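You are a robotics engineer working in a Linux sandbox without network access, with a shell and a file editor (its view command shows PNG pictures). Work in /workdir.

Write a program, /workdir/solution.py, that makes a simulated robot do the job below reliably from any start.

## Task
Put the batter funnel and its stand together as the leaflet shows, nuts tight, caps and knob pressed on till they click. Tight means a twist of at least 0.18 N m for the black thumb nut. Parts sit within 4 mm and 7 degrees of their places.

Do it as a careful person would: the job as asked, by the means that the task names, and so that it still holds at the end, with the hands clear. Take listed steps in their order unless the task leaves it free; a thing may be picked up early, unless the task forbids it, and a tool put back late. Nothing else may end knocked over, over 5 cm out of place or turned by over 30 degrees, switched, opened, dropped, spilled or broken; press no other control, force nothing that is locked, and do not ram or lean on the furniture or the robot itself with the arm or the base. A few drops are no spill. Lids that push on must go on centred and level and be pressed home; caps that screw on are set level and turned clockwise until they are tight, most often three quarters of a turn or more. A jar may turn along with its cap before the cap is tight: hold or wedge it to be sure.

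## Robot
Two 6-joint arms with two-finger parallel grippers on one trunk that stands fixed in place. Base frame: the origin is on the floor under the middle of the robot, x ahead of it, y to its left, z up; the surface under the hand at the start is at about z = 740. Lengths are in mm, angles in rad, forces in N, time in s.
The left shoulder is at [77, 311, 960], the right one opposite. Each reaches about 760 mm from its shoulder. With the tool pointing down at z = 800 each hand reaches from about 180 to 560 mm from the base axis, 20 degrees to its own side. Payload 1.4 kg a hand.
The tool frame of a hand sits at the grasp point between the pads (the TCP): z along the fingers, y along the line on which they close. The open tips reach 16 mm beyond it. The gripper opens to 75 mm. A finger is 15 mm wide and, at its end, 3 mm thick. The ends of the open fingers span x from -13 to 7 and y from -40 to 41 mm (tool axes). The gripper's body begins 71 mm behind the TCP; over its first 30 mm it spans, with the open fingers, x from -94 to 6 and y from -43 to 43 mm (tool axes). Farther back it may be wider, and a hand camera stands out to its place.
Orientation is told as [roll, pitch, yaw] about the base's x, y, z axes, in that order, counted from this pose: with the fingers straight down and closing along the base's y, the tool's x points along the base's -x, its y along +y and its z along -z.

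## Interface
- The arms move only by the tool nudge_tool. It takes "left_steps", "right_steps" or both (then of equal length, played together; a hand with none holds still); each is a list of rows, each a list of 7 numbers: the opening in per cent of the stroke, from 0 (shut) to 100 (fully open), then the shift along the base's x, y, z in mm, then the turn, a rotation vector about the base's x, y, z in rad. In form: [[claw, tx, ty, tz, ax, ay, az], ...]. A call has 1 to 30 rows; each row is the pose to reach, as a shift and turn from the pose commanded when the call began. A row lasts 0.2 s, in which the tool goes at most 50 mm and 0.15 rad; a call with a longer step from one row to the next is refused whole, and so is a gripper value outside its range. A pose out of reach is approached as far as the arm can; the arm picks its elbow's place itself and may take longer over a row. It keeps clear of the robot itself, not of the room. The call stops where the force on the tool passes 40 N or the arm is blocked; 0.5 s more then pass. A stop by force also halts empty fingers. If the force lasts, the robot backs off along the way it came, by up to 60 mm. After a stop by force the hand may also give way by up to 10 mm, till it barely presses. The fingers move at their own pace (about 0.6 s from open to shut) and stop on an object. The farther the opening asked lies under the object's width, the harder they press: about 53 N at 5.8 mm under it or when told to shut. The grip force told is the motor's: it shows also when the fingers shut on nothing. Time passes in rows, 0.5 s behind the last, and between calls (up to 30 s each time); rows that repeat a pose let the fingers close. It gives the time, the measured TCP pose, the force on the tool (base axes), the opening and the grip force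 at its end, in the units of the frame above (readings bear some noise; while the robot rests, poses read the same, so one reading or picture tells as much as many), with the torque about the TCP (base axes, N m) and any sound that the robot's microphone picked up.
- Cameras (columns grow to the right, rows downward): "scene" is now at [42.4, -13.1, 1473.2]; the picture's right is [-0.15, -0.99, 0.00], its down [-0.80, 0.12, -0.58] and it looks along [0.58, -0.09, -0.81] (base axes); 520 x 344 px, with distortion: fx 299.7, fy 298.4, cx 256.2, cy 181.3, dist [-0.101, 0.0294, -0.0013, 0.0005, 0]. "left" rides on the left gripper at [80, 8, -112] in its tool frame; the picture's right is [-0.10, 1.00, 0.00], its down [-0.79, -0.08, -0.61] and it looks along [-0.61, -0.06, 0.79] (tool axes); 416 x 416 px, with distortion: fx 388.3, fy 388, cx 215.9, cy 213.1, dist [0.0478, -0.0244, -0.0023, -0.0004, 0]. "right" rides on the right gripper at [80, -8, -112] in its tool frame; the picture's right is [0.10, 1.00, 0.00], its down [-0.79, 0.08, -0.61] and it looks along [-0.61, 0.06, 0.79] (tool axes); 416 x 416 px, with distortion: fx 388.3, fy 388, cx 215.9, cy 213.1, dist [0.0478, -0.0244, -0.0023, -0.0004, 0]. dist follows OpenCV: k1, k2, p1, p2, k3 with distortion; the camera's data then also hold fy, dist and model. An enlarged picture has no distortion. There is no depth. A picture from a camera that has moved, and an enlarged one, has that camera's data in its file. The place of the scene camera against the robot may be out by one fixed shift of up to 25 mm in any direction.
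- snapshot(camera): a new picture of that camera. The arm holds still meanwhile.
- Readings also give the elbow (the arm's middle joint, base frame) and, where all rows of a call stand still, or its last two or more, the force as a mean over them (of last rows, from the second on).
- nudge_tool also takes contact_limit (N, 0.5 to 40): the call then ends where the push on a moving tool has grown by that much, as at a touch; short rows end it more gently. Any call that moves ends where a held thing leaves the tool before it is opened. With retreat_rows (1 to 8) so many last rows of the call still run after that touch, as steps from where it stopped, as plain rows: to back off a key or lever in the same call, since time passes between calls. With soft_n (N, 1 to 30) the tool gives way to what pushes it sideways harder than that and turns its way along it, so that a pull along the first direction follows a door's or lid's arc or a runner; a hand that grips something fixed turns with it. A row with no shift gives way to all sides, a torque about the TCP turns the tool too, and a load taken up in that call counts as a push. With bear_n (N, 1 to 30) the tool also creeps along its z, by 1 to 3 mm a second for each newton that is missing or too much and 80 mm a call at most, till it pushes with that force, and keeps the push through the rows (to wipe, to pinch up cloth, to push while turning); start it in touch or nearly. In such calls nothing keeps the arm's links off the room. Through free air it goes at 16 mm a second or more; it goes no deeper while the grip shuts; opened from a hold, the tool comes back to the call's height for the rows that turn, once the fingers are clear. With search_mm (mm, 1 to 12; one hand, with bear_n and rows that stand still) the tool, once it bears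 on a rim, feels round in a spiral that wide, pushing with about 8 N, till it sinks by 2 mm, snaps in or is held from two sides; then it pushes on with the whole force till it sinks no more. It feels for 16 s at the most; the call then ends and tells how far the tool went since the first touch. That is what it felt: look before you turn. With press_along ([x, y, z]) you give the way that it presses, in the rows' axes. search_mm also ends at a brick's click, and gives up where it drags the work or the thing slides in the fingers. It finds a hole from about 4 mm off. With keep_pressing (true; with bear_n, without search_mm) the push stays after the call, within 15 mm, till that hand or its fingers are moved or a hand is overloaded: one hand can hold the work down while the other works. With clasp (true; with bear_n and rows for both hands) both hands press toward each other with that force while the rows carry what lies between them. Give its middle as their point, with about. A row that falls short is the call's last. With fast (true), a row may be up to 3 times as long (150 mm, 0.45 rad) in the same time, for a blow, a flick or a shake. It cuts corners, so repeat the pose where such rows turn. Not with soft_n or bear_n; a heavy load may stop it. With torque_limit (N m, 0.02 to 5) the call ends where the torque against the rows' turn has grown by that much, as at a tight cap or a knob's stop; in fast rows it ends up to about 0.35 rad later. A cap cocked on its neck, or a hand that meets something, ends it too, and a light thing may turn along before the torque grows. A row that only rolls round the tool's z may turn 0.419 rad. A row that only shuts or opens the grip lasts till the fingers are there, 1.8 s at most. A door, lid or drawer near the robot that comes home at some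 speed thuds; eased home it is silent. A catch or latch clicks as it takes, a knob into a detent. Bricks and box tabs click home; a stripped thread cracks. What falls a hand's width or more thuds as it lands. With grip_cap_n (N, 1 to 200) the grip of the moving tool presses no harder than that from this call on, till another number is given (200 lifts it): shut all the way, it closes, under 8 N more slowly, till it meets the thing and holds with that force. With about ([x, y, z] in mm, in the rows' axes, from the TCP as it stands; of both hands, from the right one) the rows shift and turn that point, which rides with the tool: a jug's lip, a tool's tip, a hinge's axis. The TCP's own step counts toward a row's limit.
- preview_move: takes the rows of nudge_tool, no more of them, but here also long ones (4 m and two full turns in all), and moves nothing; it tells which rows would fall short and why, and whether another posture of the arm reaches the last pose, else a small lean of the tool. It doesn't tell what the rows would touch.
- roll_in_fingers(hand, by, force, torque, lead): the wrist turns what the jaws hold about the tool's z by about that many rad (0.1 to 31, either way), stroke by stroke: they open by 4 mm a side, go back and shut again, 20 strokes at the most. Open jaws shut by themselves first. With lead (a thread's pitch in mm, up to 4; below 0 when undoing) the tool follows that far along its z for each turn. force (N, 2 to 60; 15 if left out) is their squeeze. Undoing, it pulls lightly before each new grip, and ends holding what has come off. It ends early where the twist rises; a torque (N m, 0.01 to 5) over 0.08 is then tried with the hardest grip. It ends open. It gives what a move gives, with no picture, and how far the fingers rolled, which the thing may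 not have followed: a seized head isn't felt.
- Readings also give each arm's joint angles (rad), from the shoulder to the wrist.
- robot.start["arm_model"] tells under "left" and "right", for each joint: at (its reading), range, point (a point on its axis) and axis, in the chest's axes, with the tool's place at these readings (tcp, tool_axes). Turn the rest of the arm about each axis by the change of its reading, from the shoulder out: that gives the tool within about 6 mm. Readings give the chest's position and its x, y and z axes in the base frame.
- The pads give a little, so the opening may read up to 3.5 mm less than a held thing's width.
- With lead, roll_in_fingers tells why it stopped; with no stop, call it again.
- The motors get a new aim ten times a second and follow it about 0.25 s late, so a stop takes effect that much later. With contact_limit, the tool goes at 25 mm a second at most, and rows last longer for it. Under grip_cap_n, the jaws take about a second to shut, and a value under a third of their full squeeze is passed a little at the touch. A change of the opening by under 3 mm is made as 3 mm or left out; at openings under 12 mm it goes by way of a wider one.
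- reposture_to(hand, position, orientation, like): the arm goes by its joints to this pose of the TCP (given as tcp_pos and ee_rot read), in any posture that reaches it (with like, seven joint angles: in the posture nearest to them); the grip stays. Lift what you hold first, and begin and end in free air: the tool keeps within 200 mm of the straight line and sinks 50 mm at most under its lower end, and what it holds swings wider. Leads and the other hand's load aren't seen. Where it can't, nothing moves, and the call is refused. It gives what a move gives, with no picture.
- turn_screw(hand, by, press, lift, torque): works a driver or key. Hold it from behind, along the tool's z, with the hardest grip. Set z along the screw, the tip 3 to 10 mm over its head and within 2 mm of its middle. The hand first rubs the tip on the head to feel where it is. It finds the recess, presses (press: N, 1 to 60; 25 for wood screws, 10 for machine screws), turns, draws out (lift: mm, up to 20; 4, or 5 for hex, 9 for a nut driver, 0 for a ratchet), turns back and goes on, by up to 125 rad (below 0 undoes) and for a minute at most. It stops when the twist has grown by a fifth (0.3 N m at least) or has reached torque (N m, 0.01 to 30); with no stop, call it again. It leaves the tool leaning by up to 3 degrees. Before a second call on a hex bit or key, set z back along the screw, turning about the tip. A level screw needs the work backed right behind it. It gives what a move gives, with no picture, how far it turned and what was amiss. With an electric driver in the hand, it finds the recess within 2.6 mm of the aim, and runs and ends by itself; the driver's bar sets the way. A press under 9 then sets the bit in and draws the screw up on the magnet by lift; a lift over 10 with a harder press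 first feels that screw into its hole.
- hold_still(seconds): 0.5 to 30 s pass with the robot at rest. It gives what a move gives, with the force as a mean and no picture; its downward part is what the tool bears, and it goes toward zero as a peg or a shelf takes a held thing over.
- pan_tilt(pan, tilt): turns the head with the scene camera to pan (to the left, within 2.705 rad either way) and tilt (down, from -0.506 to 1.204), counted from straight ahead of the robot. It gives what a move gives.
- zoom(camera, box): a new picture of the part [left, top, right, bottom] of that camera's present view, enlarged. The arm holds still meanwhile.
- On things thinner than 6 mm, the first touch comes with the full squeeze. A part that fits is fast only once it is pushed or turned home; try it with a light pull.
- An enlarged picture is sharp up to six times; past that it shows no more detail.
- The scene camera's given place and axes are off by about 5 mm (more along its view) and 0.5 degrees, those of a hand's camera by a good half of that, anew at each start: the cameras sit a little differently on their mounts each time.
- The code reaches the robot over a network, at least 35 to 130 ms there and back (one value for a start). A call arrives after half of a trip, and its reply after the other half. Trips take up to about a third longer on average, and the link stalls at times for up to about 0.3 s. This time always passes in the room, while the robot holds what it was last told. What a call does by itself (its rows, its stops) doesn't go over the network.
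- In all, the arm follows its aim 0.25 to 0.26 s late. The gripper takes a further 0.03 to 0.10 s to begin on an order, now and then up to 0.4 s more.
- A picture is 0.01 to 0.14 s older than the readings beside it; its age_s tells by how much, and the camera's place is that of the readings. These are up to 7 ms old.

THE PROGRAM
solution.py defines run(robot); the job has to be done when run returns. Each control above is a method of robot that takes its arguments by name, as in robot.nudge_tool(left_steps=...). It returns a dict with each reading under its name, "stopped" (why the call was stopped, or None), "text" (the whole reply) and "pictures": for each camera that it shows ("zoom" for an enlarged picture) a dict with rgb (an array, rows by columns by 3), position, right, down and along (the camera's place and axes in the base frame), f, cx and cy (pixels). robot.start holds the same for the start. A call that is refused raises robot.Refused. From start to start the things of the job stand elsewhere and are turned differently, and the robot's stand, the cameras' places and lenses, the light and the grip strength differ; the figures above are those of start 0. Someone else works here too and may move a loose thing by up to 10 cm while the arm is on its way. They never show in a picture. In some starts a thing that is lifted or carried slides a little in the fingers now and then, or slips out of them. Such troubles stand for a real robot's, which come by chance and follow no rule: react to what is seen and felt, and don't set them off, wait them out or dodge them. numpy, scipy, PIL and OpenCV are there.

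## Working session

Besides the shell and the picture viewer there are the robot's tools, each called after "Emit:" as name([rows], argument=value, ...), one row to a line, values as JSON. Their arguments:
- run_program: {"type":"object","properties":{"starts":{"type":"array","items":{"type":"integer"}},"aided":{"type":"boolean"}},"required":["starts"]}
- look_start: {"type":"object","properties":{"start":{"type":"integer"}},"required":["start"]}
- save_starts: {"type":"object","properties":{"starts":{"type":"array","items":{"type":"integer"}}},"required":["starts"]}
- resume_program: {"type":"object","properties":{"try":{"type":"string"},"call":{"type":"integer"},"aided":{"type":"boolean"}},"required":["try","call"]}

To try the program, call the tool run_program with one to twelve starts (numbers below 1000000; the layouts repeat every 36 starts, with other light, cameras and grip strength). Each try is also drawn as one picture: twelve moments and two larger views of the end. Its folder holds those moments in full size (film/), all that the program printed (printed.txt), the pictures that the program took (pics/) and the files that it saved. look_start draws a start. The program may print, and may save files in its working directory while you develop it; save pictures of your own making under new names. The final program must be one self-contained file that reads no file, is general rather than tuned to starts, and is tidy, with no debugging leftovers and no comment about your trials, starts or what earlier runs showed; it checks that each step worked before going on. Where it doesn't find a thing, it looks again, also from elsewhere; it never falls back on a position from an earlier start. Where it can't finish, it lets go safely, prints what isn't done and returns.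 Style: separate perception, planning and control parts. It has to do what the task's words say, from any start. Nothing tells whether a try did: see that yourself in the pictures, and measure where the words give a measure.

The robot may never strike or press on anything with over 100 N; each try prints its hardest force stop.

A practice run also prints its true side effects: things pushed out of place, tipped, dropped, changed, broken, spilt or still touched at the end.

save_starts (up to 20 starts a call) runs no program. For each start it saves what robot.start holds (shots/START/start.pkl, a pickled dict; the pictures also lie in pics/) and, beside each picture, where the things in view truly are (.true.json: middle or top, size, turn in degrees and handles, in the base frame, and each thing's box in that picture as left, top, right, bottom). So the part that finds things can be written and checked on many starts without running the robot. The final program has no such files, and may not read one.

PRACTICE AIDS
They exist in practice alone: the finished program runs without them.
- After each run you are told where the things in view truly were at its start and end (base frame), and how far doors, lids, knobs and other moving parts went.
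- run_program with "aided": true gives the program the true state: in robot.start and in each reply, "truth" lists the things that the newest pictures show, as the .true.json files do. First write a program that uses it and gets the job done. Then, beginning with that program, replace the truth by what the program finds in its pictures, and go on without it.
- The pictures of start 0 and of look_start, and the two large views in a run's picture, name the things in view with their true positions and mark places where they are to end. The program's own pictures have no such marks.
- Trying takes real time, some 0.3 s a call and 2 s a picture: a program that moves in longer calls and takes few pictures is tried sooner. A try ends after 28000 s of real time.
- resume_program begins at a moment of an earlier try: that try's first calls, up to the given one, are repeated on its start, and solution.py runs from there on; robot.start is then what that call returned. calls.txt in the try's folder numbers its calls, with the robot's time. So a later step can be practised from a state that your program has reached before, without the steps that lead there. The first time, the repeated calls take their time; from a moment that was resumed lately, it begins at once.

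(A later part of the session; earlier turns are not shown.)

View /workdir/pics/a.png

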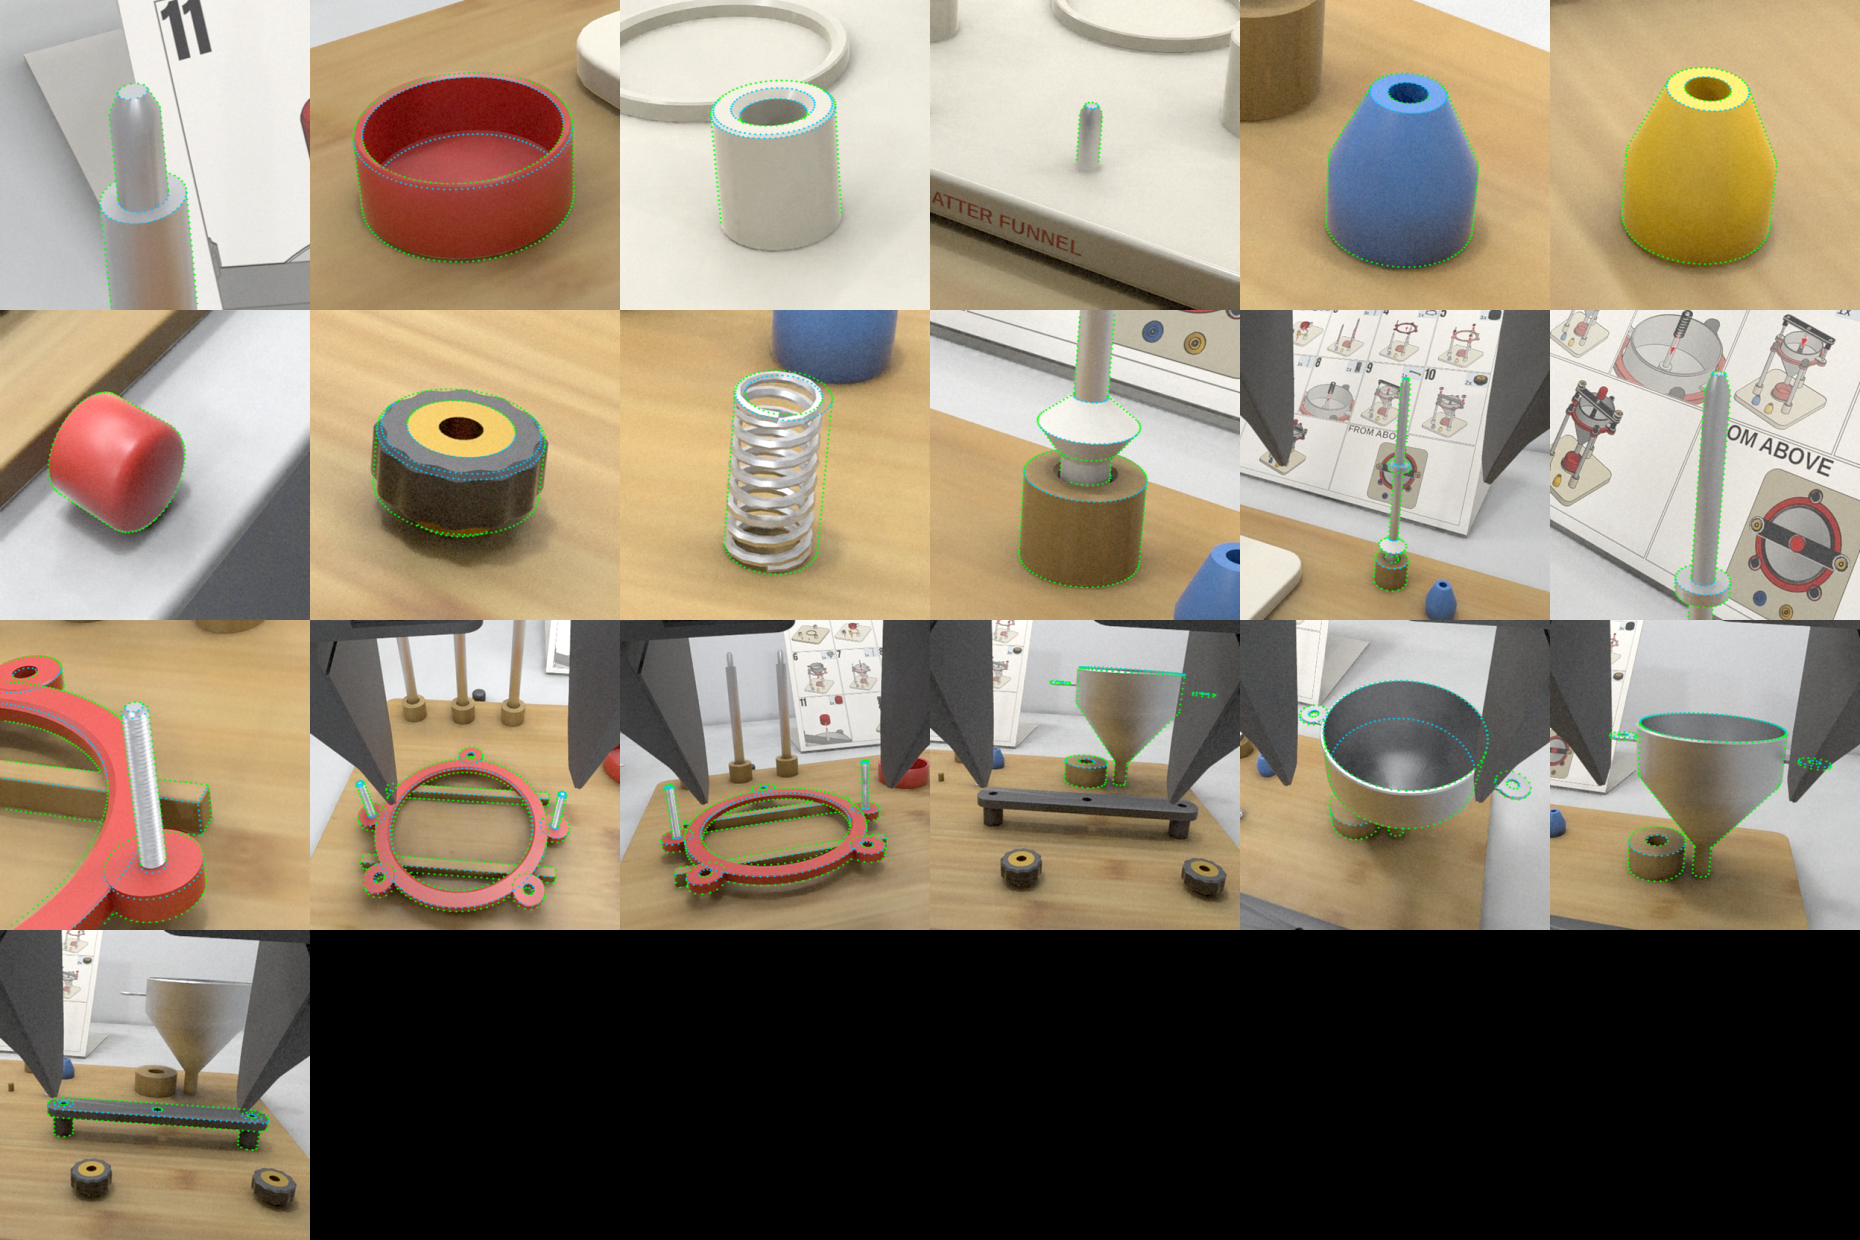

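```bash
cd /workdir; ls; wc -l src/*.py dev/*.py; nproc; free -g
```

```text
build.py
dev
mont.py
pics
runs
shots
show_truth.py
solution.py
src
start0
stats_truth.py
   221 src/a_geometry.py
    12 src/b_shapes.py
    80 src/c_kinematics.py
   153 src/d_belief.py
   208 src/e_matching.py
   111 src/h_control.py
    57 dev/ba.py
    74 dev/ba2.py
   157 dev/cad.py
   795 dev/core.py
   100 dev/exp1.py
    36 dev/g1.py
    43 dev/kin.py
    30 dev/probe_common.py
    21 dev/t1.py
    16 dev/t2.py
    10 dev/t3.py
    57 dev/t4.py
    17 dev/t5.py
    43 dev/t6.py
    24 dev/t7.py
     9 dev/t8.py
    24 dev/tools.py
     9 dev/v1.py
    36 dev/vis.py
  2343 total
2
               total        used        free      shared  buff/cache   available
Mem:               3           0           3           0           0           3
Swap:              0           0           0
```

```bash
cd /workdir; cat src/a_geometry.py src/b_shapes.py src/c_kinematics.py
```

```text
"""Assembles the batter funnel and its stand as the leaflet shows.

The file has four parts: models (shapes, arm), perception, planning and control.
Lengths are in mm, angles in rad; poses are 4 x 4 matrices; a twist is (shift, turn).
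World poses are told in the frame of the stand: its axis is x = y = 0, and z is the base's height.
"""
import itertools
from dataclasses import dataclass

import cv2
import numpy as np
from scipy.spatial import ConvexHull
from scipy.spatial.transform import Rotation

# ======================================================================================
# Geometry
# ======================================================================================

EX, EY, EZ = np.eye(3)


def unit(v):
    v = np.asarray(v, float)
    return v / np.maximum(np.linalg.norm(v, axis=-1, keepdims=True), 1e-12)


def skew(w):
    return np.array([[0.0, -w[2], w[1]], [w[2], 0.0, -w[0]], [-w[1], w[0], 0.0]])


def rot(w):
    """The rotation matrix of a rotation vector."""
    return cv2.Rodrigues(np.asarray(w, float))[0]


def rotvec(R):
    return Rotation.from_matrix(R).as_rotvec()


def swing(a, b):
    """The smallest rotation that takes the direction a to b."""
    a, b = unit(a), unit(b)
    axis = np.cross(a, b)
    if np.linalg.norm(axis) < 1e-9:
        axis = np.cross(a, EY if abs(a[1]) < 0.9 else EX)
    return rot(unit(axis) * angle_between(a, b))


def angle_between(a, b):
    return np.arctan2(np.linalg.norm(np.cross(a, b)), np.dot(a, b))


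def pose(R=np.eye(3), p=(0, 0, 0)):
    T = np.eye(4)
    T[:3, :3], T[:3, 3] = R, p
    return T


def moved(T, shift):
    return pose(T[:3, :3], T[:3, 3] + shift)


def inverse(T):
    return pose(T[:3, :3].T, -T[:3, :3].T @ T[:3, 3])


def apply(T, X):
    return np.asarray(X, float) @ T[:3, :3].T + T[:3, 3]


def small_pose(twist):
    return pose(rot(twist[3:]), twist[:3])


def adjoint(T):
    """Takes a twist in the frame T to the frame that T is told in."""
    A = np.zeros((6, 6))
    A[:3, :3] = A[3:, 3:] = T[:3, :3]
    A[:3, 3:] = skew(T[:3, 3]) @ T[:3, :3]
    return A


def between(A, B, share):
    turn = rotvec(B[:3, :3] @ A[:3, :3].T)
    return pose(rot(turn * share) @ A[:3, :3], A[:3, 3] + share * (B[:3, 3] - A[:3, 3]))


def spread(shift, turn):
    """The covariance of a twist with these standard deviations (one or three of each)."""
    return np.diag(np.r_[np.ones(3) * shift, np.ones(3) * turn] ** 2)


def rounded_box(x0, x1, y0, y1, radius, steps=5):
    corners = [(x1 - radius, y1 - radius), (x0 + radius, y1 - radius),
               (x0 + radius, y0 + radius), (x1 - radius, y0 + radius)]
    return [(x + radius * np.cos(a), y + radius * np.sin(a)) for k, (x, y) in enumerate(corners)
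            for a in (k + np.linspace(0, 1, steps + 1)) * np.pi / 2]


def prism(outline, z0, z1):
    return [(x, y, z) for z in (z0, z1) for x, y in outline]


def box(x0, x1, y0, y1, z0, z1):
    return list(itertools.product((x0, x1), (y0, y1), (z0, z1)))


class Shape:
    """A solid made of lathed pieces and convex hulls.

    A lathed piece is (x, y, profile): the profile's (radius, z) points run with the material on their left.
    """

    CREASE = 0.8

    def __init__(self, lathes=(), hulls=()):
        self.lathes = [(x, y, np.array(p, float)) for x, y, p in lathes]
        self.faces = np.array([[x, y, *p[i], *p[i + 1]] for x, y, p in self.lathes
                               for i in range(len(p) - 1)]).reshape(-1, 6)
        self.planes, ridges, corners = [], [], []
        for points in hulls:
            hull = ConvexHull(np.array(points, float))
            self.planes.append(np.unique(hull.equations.round(4), axis=0))
            corners.append(hull.points)
            for i, near in enumerate(hull.neighbors):
                for k, j in enumerate(near):
                    na, nb = hull.equations[i, :3], hull.equations[j, :3]
                    if i < j and na @ nb < 0.9999:
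                        ridges.append(np.r_[hull.points[np.delete(hull.simplices[i], k)].ravel(), na, nb])
        self.ridges = np.array(ridges).reshape(-1, 12)
        for x, y, p in self.lathes:
            r = p[:, 0].max()
            corners.append(box(x - r, x + r, y - r, y + r, p[:, 1].min(), p[:, 1].max()))
        corners = np.vstack(corners)
        self.low, self.high = corners.min(0), corners.max(0)
        self.middle = (self.low + self.high) / 2
        self.corners = np.array(list(itertools.product(*zip(self.low, self.high))))

    def blocks(self, X, eye):
        """Which of the sight lines from the points X to the eye this shape cuts."""
        D = eye - X
        D = np.where(np.abs(D) < 1e-9, 1e-9, D)
        t0, t1 = (self.low - X) / D, (self.high - X) / D
        near = np.maximum(np.minimum(t0, t1).max(1), 0) <= np.minimum(np.maximum(t0, t1).min(1), 1)
        if near.any():
            near[near] = self._cuts(X[near], D[near])
        return near

    def _cuts(self, X, D):
        cx, cy, r0, z0, r1, z1 = self.faces.T
        px, py, pz = X[:, :1] - cx, X[:, 1:2] - cy, X[:, 2:] - z0
        dx, dy, dz = D[:, :1], D[:, 1:2], D[:, 2:]
        height = np.where(np.abs(z1 - z0) < 1e-3, 1e-3, z1 - z0)
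        slope = (r1 - r0) / height
        r = r0 + slope * pz
        a = dx * dx + dy * dy - (slope * dz) ** 2
        b = px * dx + py * dy - r * slope * dz
        square = b * b - a * (px * px + py * py - r * r)
        hit = np.zeros(len(X), bool)
        for sign in (-1, 1):
            t = (sign * np.sqrt(np.maximum(square, 0)) - b) / np.where(np.abs(a) < 1e-9, 1e-9, a)
            along = (pz + t * dz) / height
            hit |= ((square > 0) & (t > 0) & (t < 1) & (along >= 0) & (along <= 1)).any(1)
        for planes in self.planes:
            rate = D @ planes[:, :3].T
            t = -(X @ planes[:, :3].T + planes[:, 3]) / np.where(np.abs(rate) < 1e-9, 1e-9, rate)
            hit |= np.where(rate <= -1e-9, t, 0).max(1, initial=0) < np.where(rate > -1e-9, t, 1).min(1, initial=1)
        return hit

    def distance(self, X):
        """How far the points X lie outside the shape."""
        best = np.full(len(X), np.inf)
        for x, y, p in self.lathes:
            q = np.c_[np.hypot(X[:, 0] - x, X[:, 1] - y), X[:, 2]][:, None] - p
            edge = np.roll(p, -1, 0) - p
            t = np.clip((q * edge).sum(2) / np.maximum((edge * edge).sum(1), 1e-9), 0, 1)
            gap = np.linalg.norm(q - t[..., None] * edge, axis=2).min(1)
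            spans = (q[..., 1] > 0) != (q[..., 1] > edge[:, 1])
            right = (edge[:, 0] * q[..., 1] - edge[:, 1] * q[..., 0]) * np.sign(edge[:, 1]) > 0
            best = np.minimum(best, np.where((spans & right).sum(1) % 2, -gap, gap))
        for planes in self.planes:
            best = np.minimum(best, (X @ planes[:, :3].T + planes[:, 3]).max(1))
        return best

    def edges(self, eye, step):
        """The outlines and creases that face the eye, as rows of point, tangent, outward normal, is-outline."""
        rows = []

        def add(X, tangent, na, nb, sharp):
            fa, fb = ((eye - X) * na).sum(1) > 0, ((eye - X) * nb).sum(1) > 0
            rows.append(np.c_[X, tangent, unit(na + nb), fa != fb][(fa != fb) | (fa & fb & sharp)])

        for x, y, p in self.lathes:
            d = unit(np.diff(p, axis=0))
            nr, nz = d[:, 1], -d[:, 0]
            for i in range(0 if np.allclose(p[0], p[-1]) else 1, len(p) - 1):
                if p[i, 0] > 0:
                    count = int(max(10, 2 * np.pi * p[i, 0] / step))
                    a = (np.arange(count) + 0.5) * 2 * np.pi / count
                    out = np.c_[np.cos(a), np.sin(a), 0 * a]
                    add([x, y, p[i, 1]] + p[i, 0] * out, np.cross(EZ, out), nr[i - 1] * out + nz[i - 1] * EZ,
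                        nr[i] * out + nz[i] * EZ, d[i - 1] @ d[i] < self.CREASE)
            ex, ey = eye[0] - x, eye[1] - y
            for i in np.flatnonzero(nr > 0.05):
                c = (nr[i] * p[i, 0] - nz[i] * (eye[2] - p[i, 1])) / (nr[i] * np.hypot(ex, ey) + 1e-9)
                count = int(np.linalg.norm(p[i + 1] - p[i]) / step + 0.7)
                if abs(c) < 1 and count:
                    rz = p[i] + np.outer((np.arange(count) + 0.5) / count, p[i + 1] - p[i])
                    for a in np.arctan2(ey, ex) + np.array([1, -1]) * np.arccos(c):
                        out = np.array([np.cos(a), np.sin(a), 0])
                        rest = np.r_[d[i, 0] * out + d[i, 1] * EZ, nr[i] * out + nz[i] * EZ, 1]
                        rows.append(np.c_[[x, y, 0] + rz[:, :1] * out + rz[:, 1:] * EZ, np.tile(rest, (count, 1))])
        if len(self.ridges):
            start, run = self.ridges[:, :3], self.ridges[:, 3:6] - self.ridges[:, :3]
            length = np.linalg.norm(run, axis=1)
            at = np.arange(step / 2, length.sum(), step)
            k = np.searchsorted(np.cumsum(length), at)
            share = 1 - (np.cumsum(length)[k] - at) / length[k]
            na, nb = self.ridges[k, 6:9], self.ridges[k, 9:]
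            add(start[k] + share[:, None] * run[k], unit(run[k]), na, nb, (na * nb).sum(1) < self.CREASE)
        return np.vstack(rows)
# ======================================================================================
# Models of the parts
# ======================================================================================

TABLE_Z, BOARD_Z, PLATE_Z = 740.0, 752.0, 766.0
SOCKETS = [(76 * np.cos(a), 76 * np.sin(a)) for a in np.radians([0, 135, -135])]
PEGS = [(-98.0, 24.0), (-98.0, -24.0)]

PLATE = Shape([(x, y, [(11, 0), (11, 24), (6.1, 24), (6.1, 0)]) for x, y in SOCKETS]
              + [(x, y, [(0, 0), (2.5, 0), (2.5, 13.4), (0, 13.4)]) for x, y in PEGS]
              + [(0, 0, [(31.5, 0), (31.5, 4.2), (28.6, 4.2), (28.6, 0)])],
              [prism(rounded_box(-119.6, 94.7, -94.6, 94.6, 21.6), -10.4, 0)])
# ======================================================================================
# Model of an arm: yaw, shoulder, elbow, wrist pitch, wrist lean, roll
# ======================================================================================

SHOULDER_OUT, UPPER_ARM, FOREARM, WRIST_DROP = 20.0, 264.0, (245.0, 60.0), 74.0
WRIST_TO_TCP = np.array([-44.0, 0.0, -166.3])
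FINGERS_DOWN = np.diag([-1.0, 1.0, -1.0])
JOINT_LOW = np.array([-2.0, -1.535, 0.5, -1.535, -1.535, -2.059])
JOINT_HIGH = np.array([2.0, 2.059, 3.054, 1.535, 1.535, 2.059])


def chain(q):
    """The tool's pose, and a point and the axis of each joint, about the foot of the yaw axis at shoulder height."""
    yaw = rot(q[0] * EZ)
    out, across = yaw[:, 0], yaw[:, 1]
    shoulder = SHOULDER_OUT * out
    elbow = shoulder + UPPER_ARM * (np.sin(q[1]) * out + np.cos(q[1]) * EZ)
    bend = q[1] + q[2]
    wrist = elbow + (FOREARM[0] * np.sin(bend) - FOREARM[1] * np.cos(bend)) * out \
        + (FOREARM[0] * np.cos(bend) + FOREARM[1] * np.sin(bend)) * EZ
    pitched = yaw @ rot((bend + q[3] - np.pi) * EY)
    knuckle = wrist - WRIST_DROP * pitched[:, 2]
    hand = pitched @ rot(q[4] * EX) @ rot(q[5] * EZ)
    points = np.array([np.zeros(3), shoulder, elbow, wrist, knuckle, knuckle])
    axes = np.array([EZ, across, across, across, pitched[:, 0], hand[:, 2]])
    return pose(hand @ FINGERS_DOWN, knuckle + hand @ WRIST_TO_TCP), points, axes


def solve_joints(T):
    """The joint angles for one tool pose or a stack of them; not a number where it is out of reach."""
    hand = T[..., :3, :3] @ FINGERS_DOWN
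    knuckle = T[..., :3, 3] - hand @ WRIST_TO_TCP
    yaw = np.arctan2(knuckle[..., 1], knuckle[..., 0])
    c, s = np.cos(yaw)[..., None], np.sin(yaw)[..., None]
    out, across = c * hand[..., 0, :] + s * hand[..., 1, :], c * hand[..., 1, :] - s * hand[..., 0, :]
    pitch = np.arctan2(out[..., 2], hand[..., 2, 2])
    r = np.hypot(knuckle[..., 0], knuckle[..., 1]) + WRIST_DROP * np.sin(pitch) - SHOULDER_OUT
    z = knuckle[..., 2] + WRIST_DROP * np.cos(pitch)
    forearm = np.hypot(*FOREARM)
    cosine = (r * r + z * z - UPPER_ARM ** 2 - forearm ** 2) / (2 * UPPER_ARM * forearm)
    bend = np.arccos(np.where(np.abs(cosine) <= 1, cosine, np.nan))
    shoulder = np.arctan2(r, z) - np.arctan2(forearm * np.sin(bend), UPPER_ARM + forearm * np.cos(bend))
    elbow = bend + np.arctan2(FOREARM[1], FOREARM[0])
    return np.stack([yaw, shoulder, elbow, pitch + np.pi - shoulder - elbow,
                     -np.arcsin(np.clip(across[..., 2], -1, 1)), np.arctan2(across[..., 0], across[..., 1])], -1)


def travel(a, b):
    """The length of the joints' way from a to b at its fastest stretch, a turn of 1 rad counting as 335 mm."""
    poses = [chain(a + share * (b - a))[0] for share in np.linspace(0, 1, 5)]
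    return 4 * max(max(np.linalg.norm(B[:3, 3] - A[:3, 3]), 335 * np.linalg.norm(rotvec(B[:3, :3] @ A[:3, :3].T)))
                   for A, B in zip(poses, poses[1:]))


def joint_room(q):
    """How far the nearest joint is from its limit; below zero where the pose can't be had."""
    return np.nan_to_num(np.minimum(q - JOINT_LOW, JOINT_HIGH - q).min(-1), nan=-1.0)


def torques(q, force, at):
    """The joints' share (N m) of a force (N) at a point that is told in the tool's frame."""
    T, points, axes = chain(q)
    return (np.cross(apply(T, at) - points, force) * axes).sum(1) / 1000


def weight_torques(q):
    """What the arm's own weight asks of each joint (N m)."""
    T, points, axes = chain(q)
    masses = [(1.2, points[1:3].mean(0), 1), (1.0, points[2:4].mean(0), 2), (0.45, points[3], 2),
              (0.4, points[4], 3), (0.7, apply(T, [-40, 0, -90]), 5)]
    total = np.zeros(6)
    for mass, centre, last in masses:
        arm = centre - points[:last + 1]
        total[:last + 1] += mass * 9.81e-3 * (arm[:, 0] * axes[:last + 1, 1] - arm[:, 1] * axes[:last + 1, 0])
    return total


def tool_axes(heading, pitch):
    """The tool's axes with the fingers closing level and leaning by pitch toward the heading."""
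    return rot(heading * EZ) @ rot(-pitch * EY) @ FINGERS_DOWN
```

```bash
cd /workdir; cat src/d_belief.py src/e_matching.py
```

```text
# ======================================================================================
# Perception: what is believed about arms, cameras and parts (one Kalman filter)
# ======================================================================================


class Belief:
    """The estimates of all quantities that pictures can correct, with their joint covariance."""

    def __init__(self):
        self.P = np.zeros((0, 0))
        self.members = []

    def enlist(self, member, covariance):
        start = len(self.P)
        self.P = np.pad(self.P, (0, len(covariance)))
        self.P[start:, start:] = covariance
        self.members.append(member)
        return slice(start, len(self.P))

    def save(self):
        return [m.value for m in self.members]

    def restore(self, saved, change=None):
        for member, value in zip(self.members, saved):
            member.value = value if change is None else member.changed(value, change[member.at])

    def redefine(self, at, rows, noise):
        """Make the errors at this place a linear function of all present errors, plus noise."""
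        cross = rows @ self.P
        own = cross @ rows.T + noise
        self.P[at, :], self.P[:, at] = cross, cross.T
        self.P[at, at] = own


class Frame:
    """A pose relative to a parent frame (or the world), corrected by a twist in its own axes."""

    def __init__(self, belief, value, covariance, parent=None):
        self.belief, self.value, self.parent = belief, value, parent
        self.at = belief.enlist(self, covariance)

    @staticmethod
    def changed(value, twist):
        return value @ small_pose(twist)

    @property
    def T(self):
        return self.value if self.parent is None else self.parent.T @ self.value

    def sensitivity(self):
        """The frame's twist in the world for each error of the belief."""
        M = np.zeros((6, len(self.belief.P))) if self.parent is None else self.parent.sensitivity()
        M[:, self.at] += adjoint(self.T)
        return M

    def relative_to(self, other):
        """The twist of this frame against another, in its own axes, for each error of the belief."""
        M = self.sensitivity() if other is None else self.sensitivity() - other.sensitivity()
        return adjoint(inverse(self.T)) @ M

    def doubt(self, other, point=(0, 0, 0)):
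        """The covariance of a point of this frame against another frame, in the world's axes."""
        Z = self.T[:3, :3] @ np.c_[np.eye(3), -skew(point)] @ self.relative_to(other)
        return Z @ self.belief.P @ Z.T

    def hand_over(self, parent, noise):
        """From now on the frame rides with another parent."""
        T = self.T
        self.belief.redefine(self.at, self.relative_to(parent), noise)
        self.parent, self.value = parent, T if parent is None else inverse(parent.T) @ T

    def reset(self, T, covariance, parent=None):
        self.belief.redefine(self.at, np.zeros((6, len(self.belief.P))), covariance)
        self.parent, self.value = parent, T if parent is None else inverse(parent.T) @ T

    def loosen(self, noise):
        self.belief.P[self.at, self.at] += noise


class Body(Frame):
    def __init__(self, belief, shape, value, covariance, parent=None):
        super().__init__(belief, value, covariance, parent)
        self.shape = shape


class ArmErrors:
    """Where the tool truly is for given motor angles.

    The errors are a shift and a tilt of the arm's foot, the joints' offsets, their give under the arm's
    weight, and a small rest that is renewed as the arm travels.
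    """

    SHIFT, TILT, OFFSET, SAG, REST = slice(0, 3), slice(3, 6), slice(6, 12), slice(12, 18), slice(18, 24)
    REST_SPREAD = spread(0.5, 0.0015)

    def __init__(self, belief, base, foot, q):
        self.belief, self.base, self.foot, self.q = belief, base, foot, q
        self.value = np.zeros(24)
        sigma = np.r_[[12.0] * 3, [0.002] * 3, 0.012, 0.015, 0.02, 0.06, 0.04, 0.05,
                      0, 0.002, 0.002, 0.01, 0.01, 0, np.sqrt(np.diag(self.REST_SPREAD))]
        self.at = belief.enlist(self, np.diag(sigma ** 2))
        self._memo = (None, None, None, None)

    @staticmethod
    def changed(value, change):
        return value + change

    def root(self):
        return self.base.T @ pose(rot(self.value[self.TILT]), self.foot + self.value[self.SHIFT])

    def _bend(self, q):
        return self.value[self.OFFSET] + self.value[self.SAG] * weight_torques(q)

    def pose_at(self, q):
        return self.root() @ chain(q + self._bend(q))[0] @ small_pose(self.value[self.REST])

    def joints_for(self, T):
        """The motor angles that truly bring the tool to the pose T."""
        true = solve_joints(inverse(self.root()) @ T @ inverse(small_pose(self.value[self.REST])))
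        if np.isnan(true).any():
            return true
        return true - self._bend(true - self._bend(true))

    def rough_joints_for(self, poses):
        """As joints_for, but for a stack of poses and with the sag as it is now."""
        return solve_joints(inverse(self.root()) @ poses) - self._bend(self.q)

    @property
    def T(self):
        key = (self.value, self.q, self.base.value)
        if any(a is not b for a, b in zip(key, self._memo)):
            self._memo = (*key, self.pose_at(self.q))
        return self._memo[3]

    def sensitivity(self):
        root = self.root()
        _, points, axes = chain(self.q + self._bend(self.q))
        joints = adjoint(root) @ np.c_[np.cross(points, axes), axes].T
        M = self.base.sensitivity()
        M[:, self.at] = np.c_[adjoint(root), joints, joints * weight_torques(self.q), adjoint(self.T)]
        return M

    def read(self, q):
        """Take new motor angles; the farther the arm has gone, the less is known of the rest."""
        self.forget(np.exp(-np.linalg.norm(q - self.q) / 0.8))
        self.q = q

    def forget(self, keep, scale=1.0):
        at = slice(self.at.start + self.REST.start, self.at.stop)
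        rows = np.zeros((6, len(self.belief.P)))
        rows[:, at] = keep * np.eye(6)
        self.belief.redefine(at, rows, (1 - keep ** 2) * scale ** 2 * self.REST_SPREAD)
        self.value = np.r_[self.value[:self.REST.start], keep * self.value[self.REST]]
# ======================================================================================
# Perception: fitting the edges of known shapes to a picture
# ======================================================================================


class Picture:
    """A picture, its lens and the frame of the camera that took it."""

    def __init__(self, data, camera):
        self.rgb, self.camera = np.asarray(data["rgb"]), camera
        self.size = np.array(self.rgb.shape[1::-1])
        self.f = np.array([data["f"], data.get("fy", data["f"])])
        self.centre = np.array([data["cx"], data["cy"]])
        self.dist = np.array(data.get("dist", np.zeros(5)), float)
        self.T = camera.T
        self.tones = (np.sqrt(self.rgb / np.float32(np.percentile(self.rgb, 98) + 20)) * 200).astype(np.float32)
        self.smooth = cv2.GaussianBlur(self.tones, (0, 0), 0.8)
        self._maps = {}

    def depth(self, X):
        return (np.asarray(X, float) - self.T[:3, 3]) @ self.T[:3, 2]

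    def project(self, X):
        P = (np.asarray(X, float) - self.T[:3, 3]) @ self.T[:3, :3]
        x, y = np.moveaxis(P[..., :2] / np.maximum(P[..., 2:], 1.0), -1, 0)
        if self.dist.any():
            k1, k2, p1, p2, k3 = self.dist
            r = np.minimum(x * x + y * y, 2.0)
            gain = 1 + r * (k1 + r * (k2 + r * k3))
            x, y = (x * gain + 2 * p1 * x * y + p2 * (r + 2 * x * x), y * gain + p1 * (r + 2 * y * y) + 2 * p2 * x * y)
        return np.stack([x, y], -1) * self.f + self.centre

    def inside(self, X, border=3):
        u = self.project(X)
        return (self.depth(X) > 20) & (u > border).all(-1) & (u < self.size - 1 - border).all(-1)

    def rays(self, u):
        lens = np.array([[self.f[0], 0, self.centre[0]], [0, self.f[1], self.centre[1]], [0, 0, 1]])
        flat = cv2.undistortPoints(np.asarray(u, float).reshape(-1, 1, 2), lens, self.dist)[:, 0]
        return unit(np.c_[flat, np.ones(len(flat))] @ self.T[:3, :3].T)

    def on_level(self, u, z):
        rays = self.rays(u)
        return self.T[:3, 3] + rays * ((z - self.T[2, 3]) / rays[:, 2])[:, None]

    def edge_maps(self, shrink):
        """How much each pixel of the shrunk picture looks like an edge, for eight directions of its normal."""
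        if shrink not in self._maps:
            small = cv2.resize(self.smooth, None, fx=1 / shrink, fy=1 / shrink, interpolation=cv2.INTER_AREA)
            gx, gy = cv2.Sobel(small, cv2.CV_32F, 1, 0) / 8, cv2.Sobel(small, cv2.CV_32F, 0, 1) / 8
            xx, xy, yy = (gx * gx).sum(2), (gx * gy).sum(2), (gy * gy).sum(2)
            maps = []
            for a in np.arange(8, dtype=np.float32) * np.float32(np.pi / 8):
                across = np.maximum(np.cos(a) ** 2 * xx + np.sin(2 * a) * xy + np.sin(a) ** 2 * yy, 0)
                edge = np.maximum(np.sqrt(across) - 1.5 * np.sqrt(np.maximum(xx + yy - across, 0)), 0)
                maps.append(cv2.GaussianBlur(edge / (edge + 6), (0, 0), 0.9))
            self._maps[shrink] = np.array(maps)
        return self._maps[shrink]

    def nearest_edges(self, u, normals, reach):
        """The offset of the likeliest edge along each normal, and a weight that is zero where there is none."""
        offsets = np.arange(-reach - 1.5, reach + 1.6, 0.5)
        profile = 0
        for aside in (-1.3, 0.0, 1.3):
            line = (u + aside * normals[:, ::-1] * [-1, 1])[:, None] + offsets[:, None] * normals[:, None]
            profile = profile + cv2.remap(self.smooth, line.astype(np.float32), None, cv2.INTER_CUBIC,
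                                          borderMode=cv2.BORDER_REPLICATE) / 3
        slope = np.linalg.norm(profile[:, 4:] - profile[:, :-4], axis=2) / 2
        before, here, after = slope[:, :-2], slope[:, 1:-1], slope[:, 2:]
        offsets = offsets[3:-3]
        strength = np.where((here >= before) & (here > after) & (here > 1.5), here / (here + 6), 0)
        pick = np.arange(len(u)), (strength * np.exp(-0.5 * (offsets / (0.6 * reach)) ** 2)).argmax(1)
        fine = 0.25 * (before - after)[pick] / np.minimum((before - 2 * here + after)[pick], -1e-6)
        return offsets[pick[1]] + np.clip(fine, -0.5, 0.5), strength[pick]


def unhidden(X, eye, bodies):
    """Which of the world points X are hidden from the eye by none of the bodies."""
    seen = np.ones(len(X), bool)
    for body in bodies:
        back = inverse(body.T)
        seen[seen] = ~body.shape.blocks(apply(back, X[seen]), apply(back, eye))
    return seen


def visible_edges(picture, body, others, spacing):
    """Samples (rows of Shape.edges) of the body's edges that the picture should show."""
    T, eye = body.T, picture.T[:3, 3]
    own_eye = apply(inverse(T), eye)
    rows = body.shape.edges(own_eye, spacing * np.linalg.norm(own_eye - body.shape.middle) / picture.f[0])
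    rows = rows[picture.inside(apply(T, rows[:, :3]))]
    blockers = [body] + [b for b in others if b is not body]
    return rows[unhidden(apply(T, rows[:, :3] + 0.25 * rows[:, 6:9]), eye, blockers)]


def edge_geometry(picture, T, rows):
    """Where the samples lie in the picture, their outward normals there, and their motion for a twist of the body."""
    X = apply(T, rows[:, :3])
    u = picture.project(X)
    by_shift = np.stack([(picture.project(X + 0.01 * axis) - u) / 0.01 for axis in T[:3, :3].T], -1)
    tangent = unit(np.einsum("nij,nj->ni", by_shift, rows[:, 3:6]))
    normals = tangent[:, ::-1] * [-1, 1]
    normals *= np.where(np.einsum("ni,nij,nj->n", normals, by_shift, rows[:, 6:9]) < 0, -1, 1)[:, None]
    return u, normals, np.concatenate([by_shift, np.cross(rows[:, None, :3], by_shift)], 2)


def search_offset(picture, u, normals, motion):
    """Among the errors x ~ N(0, 1) that move the samples u by motion @ x, the one that suits the picture best."""
    _, size, axes = np.linalg.svd(motion.reshape(-1, motion.shape[2]) / np.sqrt(len(u)), full_matrices=False)
    axes, size = axes[size > 0.7], size[size > 0.7]
    if len(size) == 0:
        return np.zeros(motion.shape[2])
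    keep = np.linspace(0, len(u) - 1, min(len(u), 240)).astype(int)
    u, flat = u[keep], (motion[keep] @ axes.T).reshape(-1, len(size)).T
    direction = np.rint(np.arctan2(normals[keep, 1], normals[keep, 0]) / (np.pi / 8)).astype(int) % 8
    rng = np.random.default_rng(0)
    shrink = int(np.clip(2 ** np.round(np.log2(size[0] / 5)), 1, 8))
    x = 1.3 * rng.standard_normal((int(np.clip(60 * np.prod(1 + size[:3] / (2 * shrink)), 300, 5000)), len(size)))
    x[0] = 0
    for shrink in [s for s in (8, 8, 4, 4, 2, 2, 1, 1, 1) if s <= shrink]:
        maps = picture.edge_maps(shrink)
        where = np.rint((u + (x @ flat).reshape(len(x), -1, 2) + 0.5) / shrink - 0.5).astype(int)
        score = maps[direction, np.clip(where[..., 1], 0, maps.shape[1] - 1),
                     np.clip(where[..., 0], 0, maps.shape[2] - 1)].mean(1)
        best = x[np.argsort(-score * np.exp(-0.012 * (x * x).sum(1)))[:40]]
        jitter = np.minimum(0.7 * shrink / size, 0.5) * rng.standard_normal((600, len(size)))
        x = np.vstack([best, np.repeat(best, 15, 0) + jitter])
    return best[0] @ axes


@dataclass
class Match:
    """A fit of bodies to a picture: the share of their edges that was found, and what it would do to the belief."""

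    score: float = 0.0
    count: int = 0
    surprise: float = 0.0
    belief: Belief = None
    change: np.ndarray = None
    shrinkage: np.ndarray = None

    def accept(self, least=0.45):
        good = self.score >= least and self.count >= 12
        if good:
            self.belief.restore(self.belief.save(), self.change)
            self.belief.P -= (self.shrinkage + self.shrinkage.T) / 2
        return good


def edge_information(G, offsets, weights, outline, scale):
    """The normal equations of one body's edges, allowing for outlines that seem a little too wide or narrow."""
    J = np.c_[G, outline]
    H, b = J.T @ (J * weights[:, None]), J.T @ (weights * offsets)
    own = H[6, 6] + 1 / (0.3 ** 2 + (0.06 * scale) ** 2)
    H, b = H[:6, :6] - np.outer(H[:6, 6], H[6, :6]) / own, b[:6] - H[:6, 6] * b[6] / own
    damping = np.linalg.inv(np.eye(6) + H @ spread(0.07, 0.0006))
    return damping @ H, damping @ b


def match(picture, bodies, others=()):
    """Fit the bodies' edges to the picture, within what the belief allows. The belief stays as it is."""
    belief, camera = picture.camera.belief, picture.camera
    picture.T, saved = camera.T, belief.save()
    blockers = list(bodies) + [b for b in others if b not in bodies]
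    seen = [(b, visible_edges(picture, b, blockers, 6)) for b in bodies]
    seen = [(b, rows) for b, rows in seen if len(rows) >= 4]
    if not seen:
        return Match()
    bodies = [b for b, _ in seen]
    Z = np.vstack([b.relative_to(camera) for b in bodies])
    units = np.tile([1, 1, 1, 100, 100, 100], len(bodies))
    variance, axes = np.linalg.eigh(Z @ belief.P @ Z.T * np.outer(units, units))
    axes, sigma = axes[:, variance > 1e-6], np.sqrt(variance[variance > 1e-6])
    twists = (axes * sigma / units[:, None]).reshape(len(bodies), 6, -1)
    gain = belief.P @ Z.T @ (units[:, None] * axes / sigma)

    parts = [edge_geometry(picture, b.T, rows) for b, rows in seen]
    x = search_offset(picture, np.vstack([p[0] for p in parts]), np.vstack([p[1] for p in parts]),
                      np.vstack([p[2] @ B for p, B in zip(parts, twists)]))
    for turn, reach in enumerate((5, 4, 3, 2.5, 2.5)):
        belief.restore(saved, gain @ x)
        picture.T = camera.T
        if turn in (0, 2):
            samples = [visible_edges(picture, b, blockers, 4) for b in bodies]
        found = []
        for body, rows, B in zip(bodies, samples, twists):
            if len(rows):
                u, normals, motion = edge_geometry(picture, body.T, rows)
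                scale = picture.f[0] / max(picture.depth(apply(body.T, body.shape.middle)), 50)
                found.append((np.einsum("ni,nij->nj", normals, motion), *picture.nearest_edges(u, normals, reach),
                              rows[:, 9], scale, B))
        start = x
        for _ in range(3):
            H, b = np.eye(len(x)), np.zeros(len(x))
            for G, offsets, strength, outline, scale, B in found:
                weights = 2 * strength / (1 + ((offsets - G @ B @ (x - start)) / (0.25 * reach)) ** 2)
                A, pull = edge_information(G, offsets, weights, outline, scale)
                H += B.T @ A @ B
                b += B.T @ (pull + A @ B @ start)
            x = np.linalg.solve(H, b)
    belief.restore(saved)
    picture.T = camera.T
    if not found:
        return Match()
    hits = np.concatenate([(np.abs(offsets - G @ B @ (x - start)) < 0.9 + 0.1 * scale) * np.minimum(strength / 0.33, 1)
                           for G, offsets, strength, _, scale, B in found])
    return Match(hits.mean(), len(hits), float(np.sqrt(x @ x)), belief, gain @ x,
                 gain @ (np.eye(len(x)) - np.linalg.inv(H)) @ gain.T)
```

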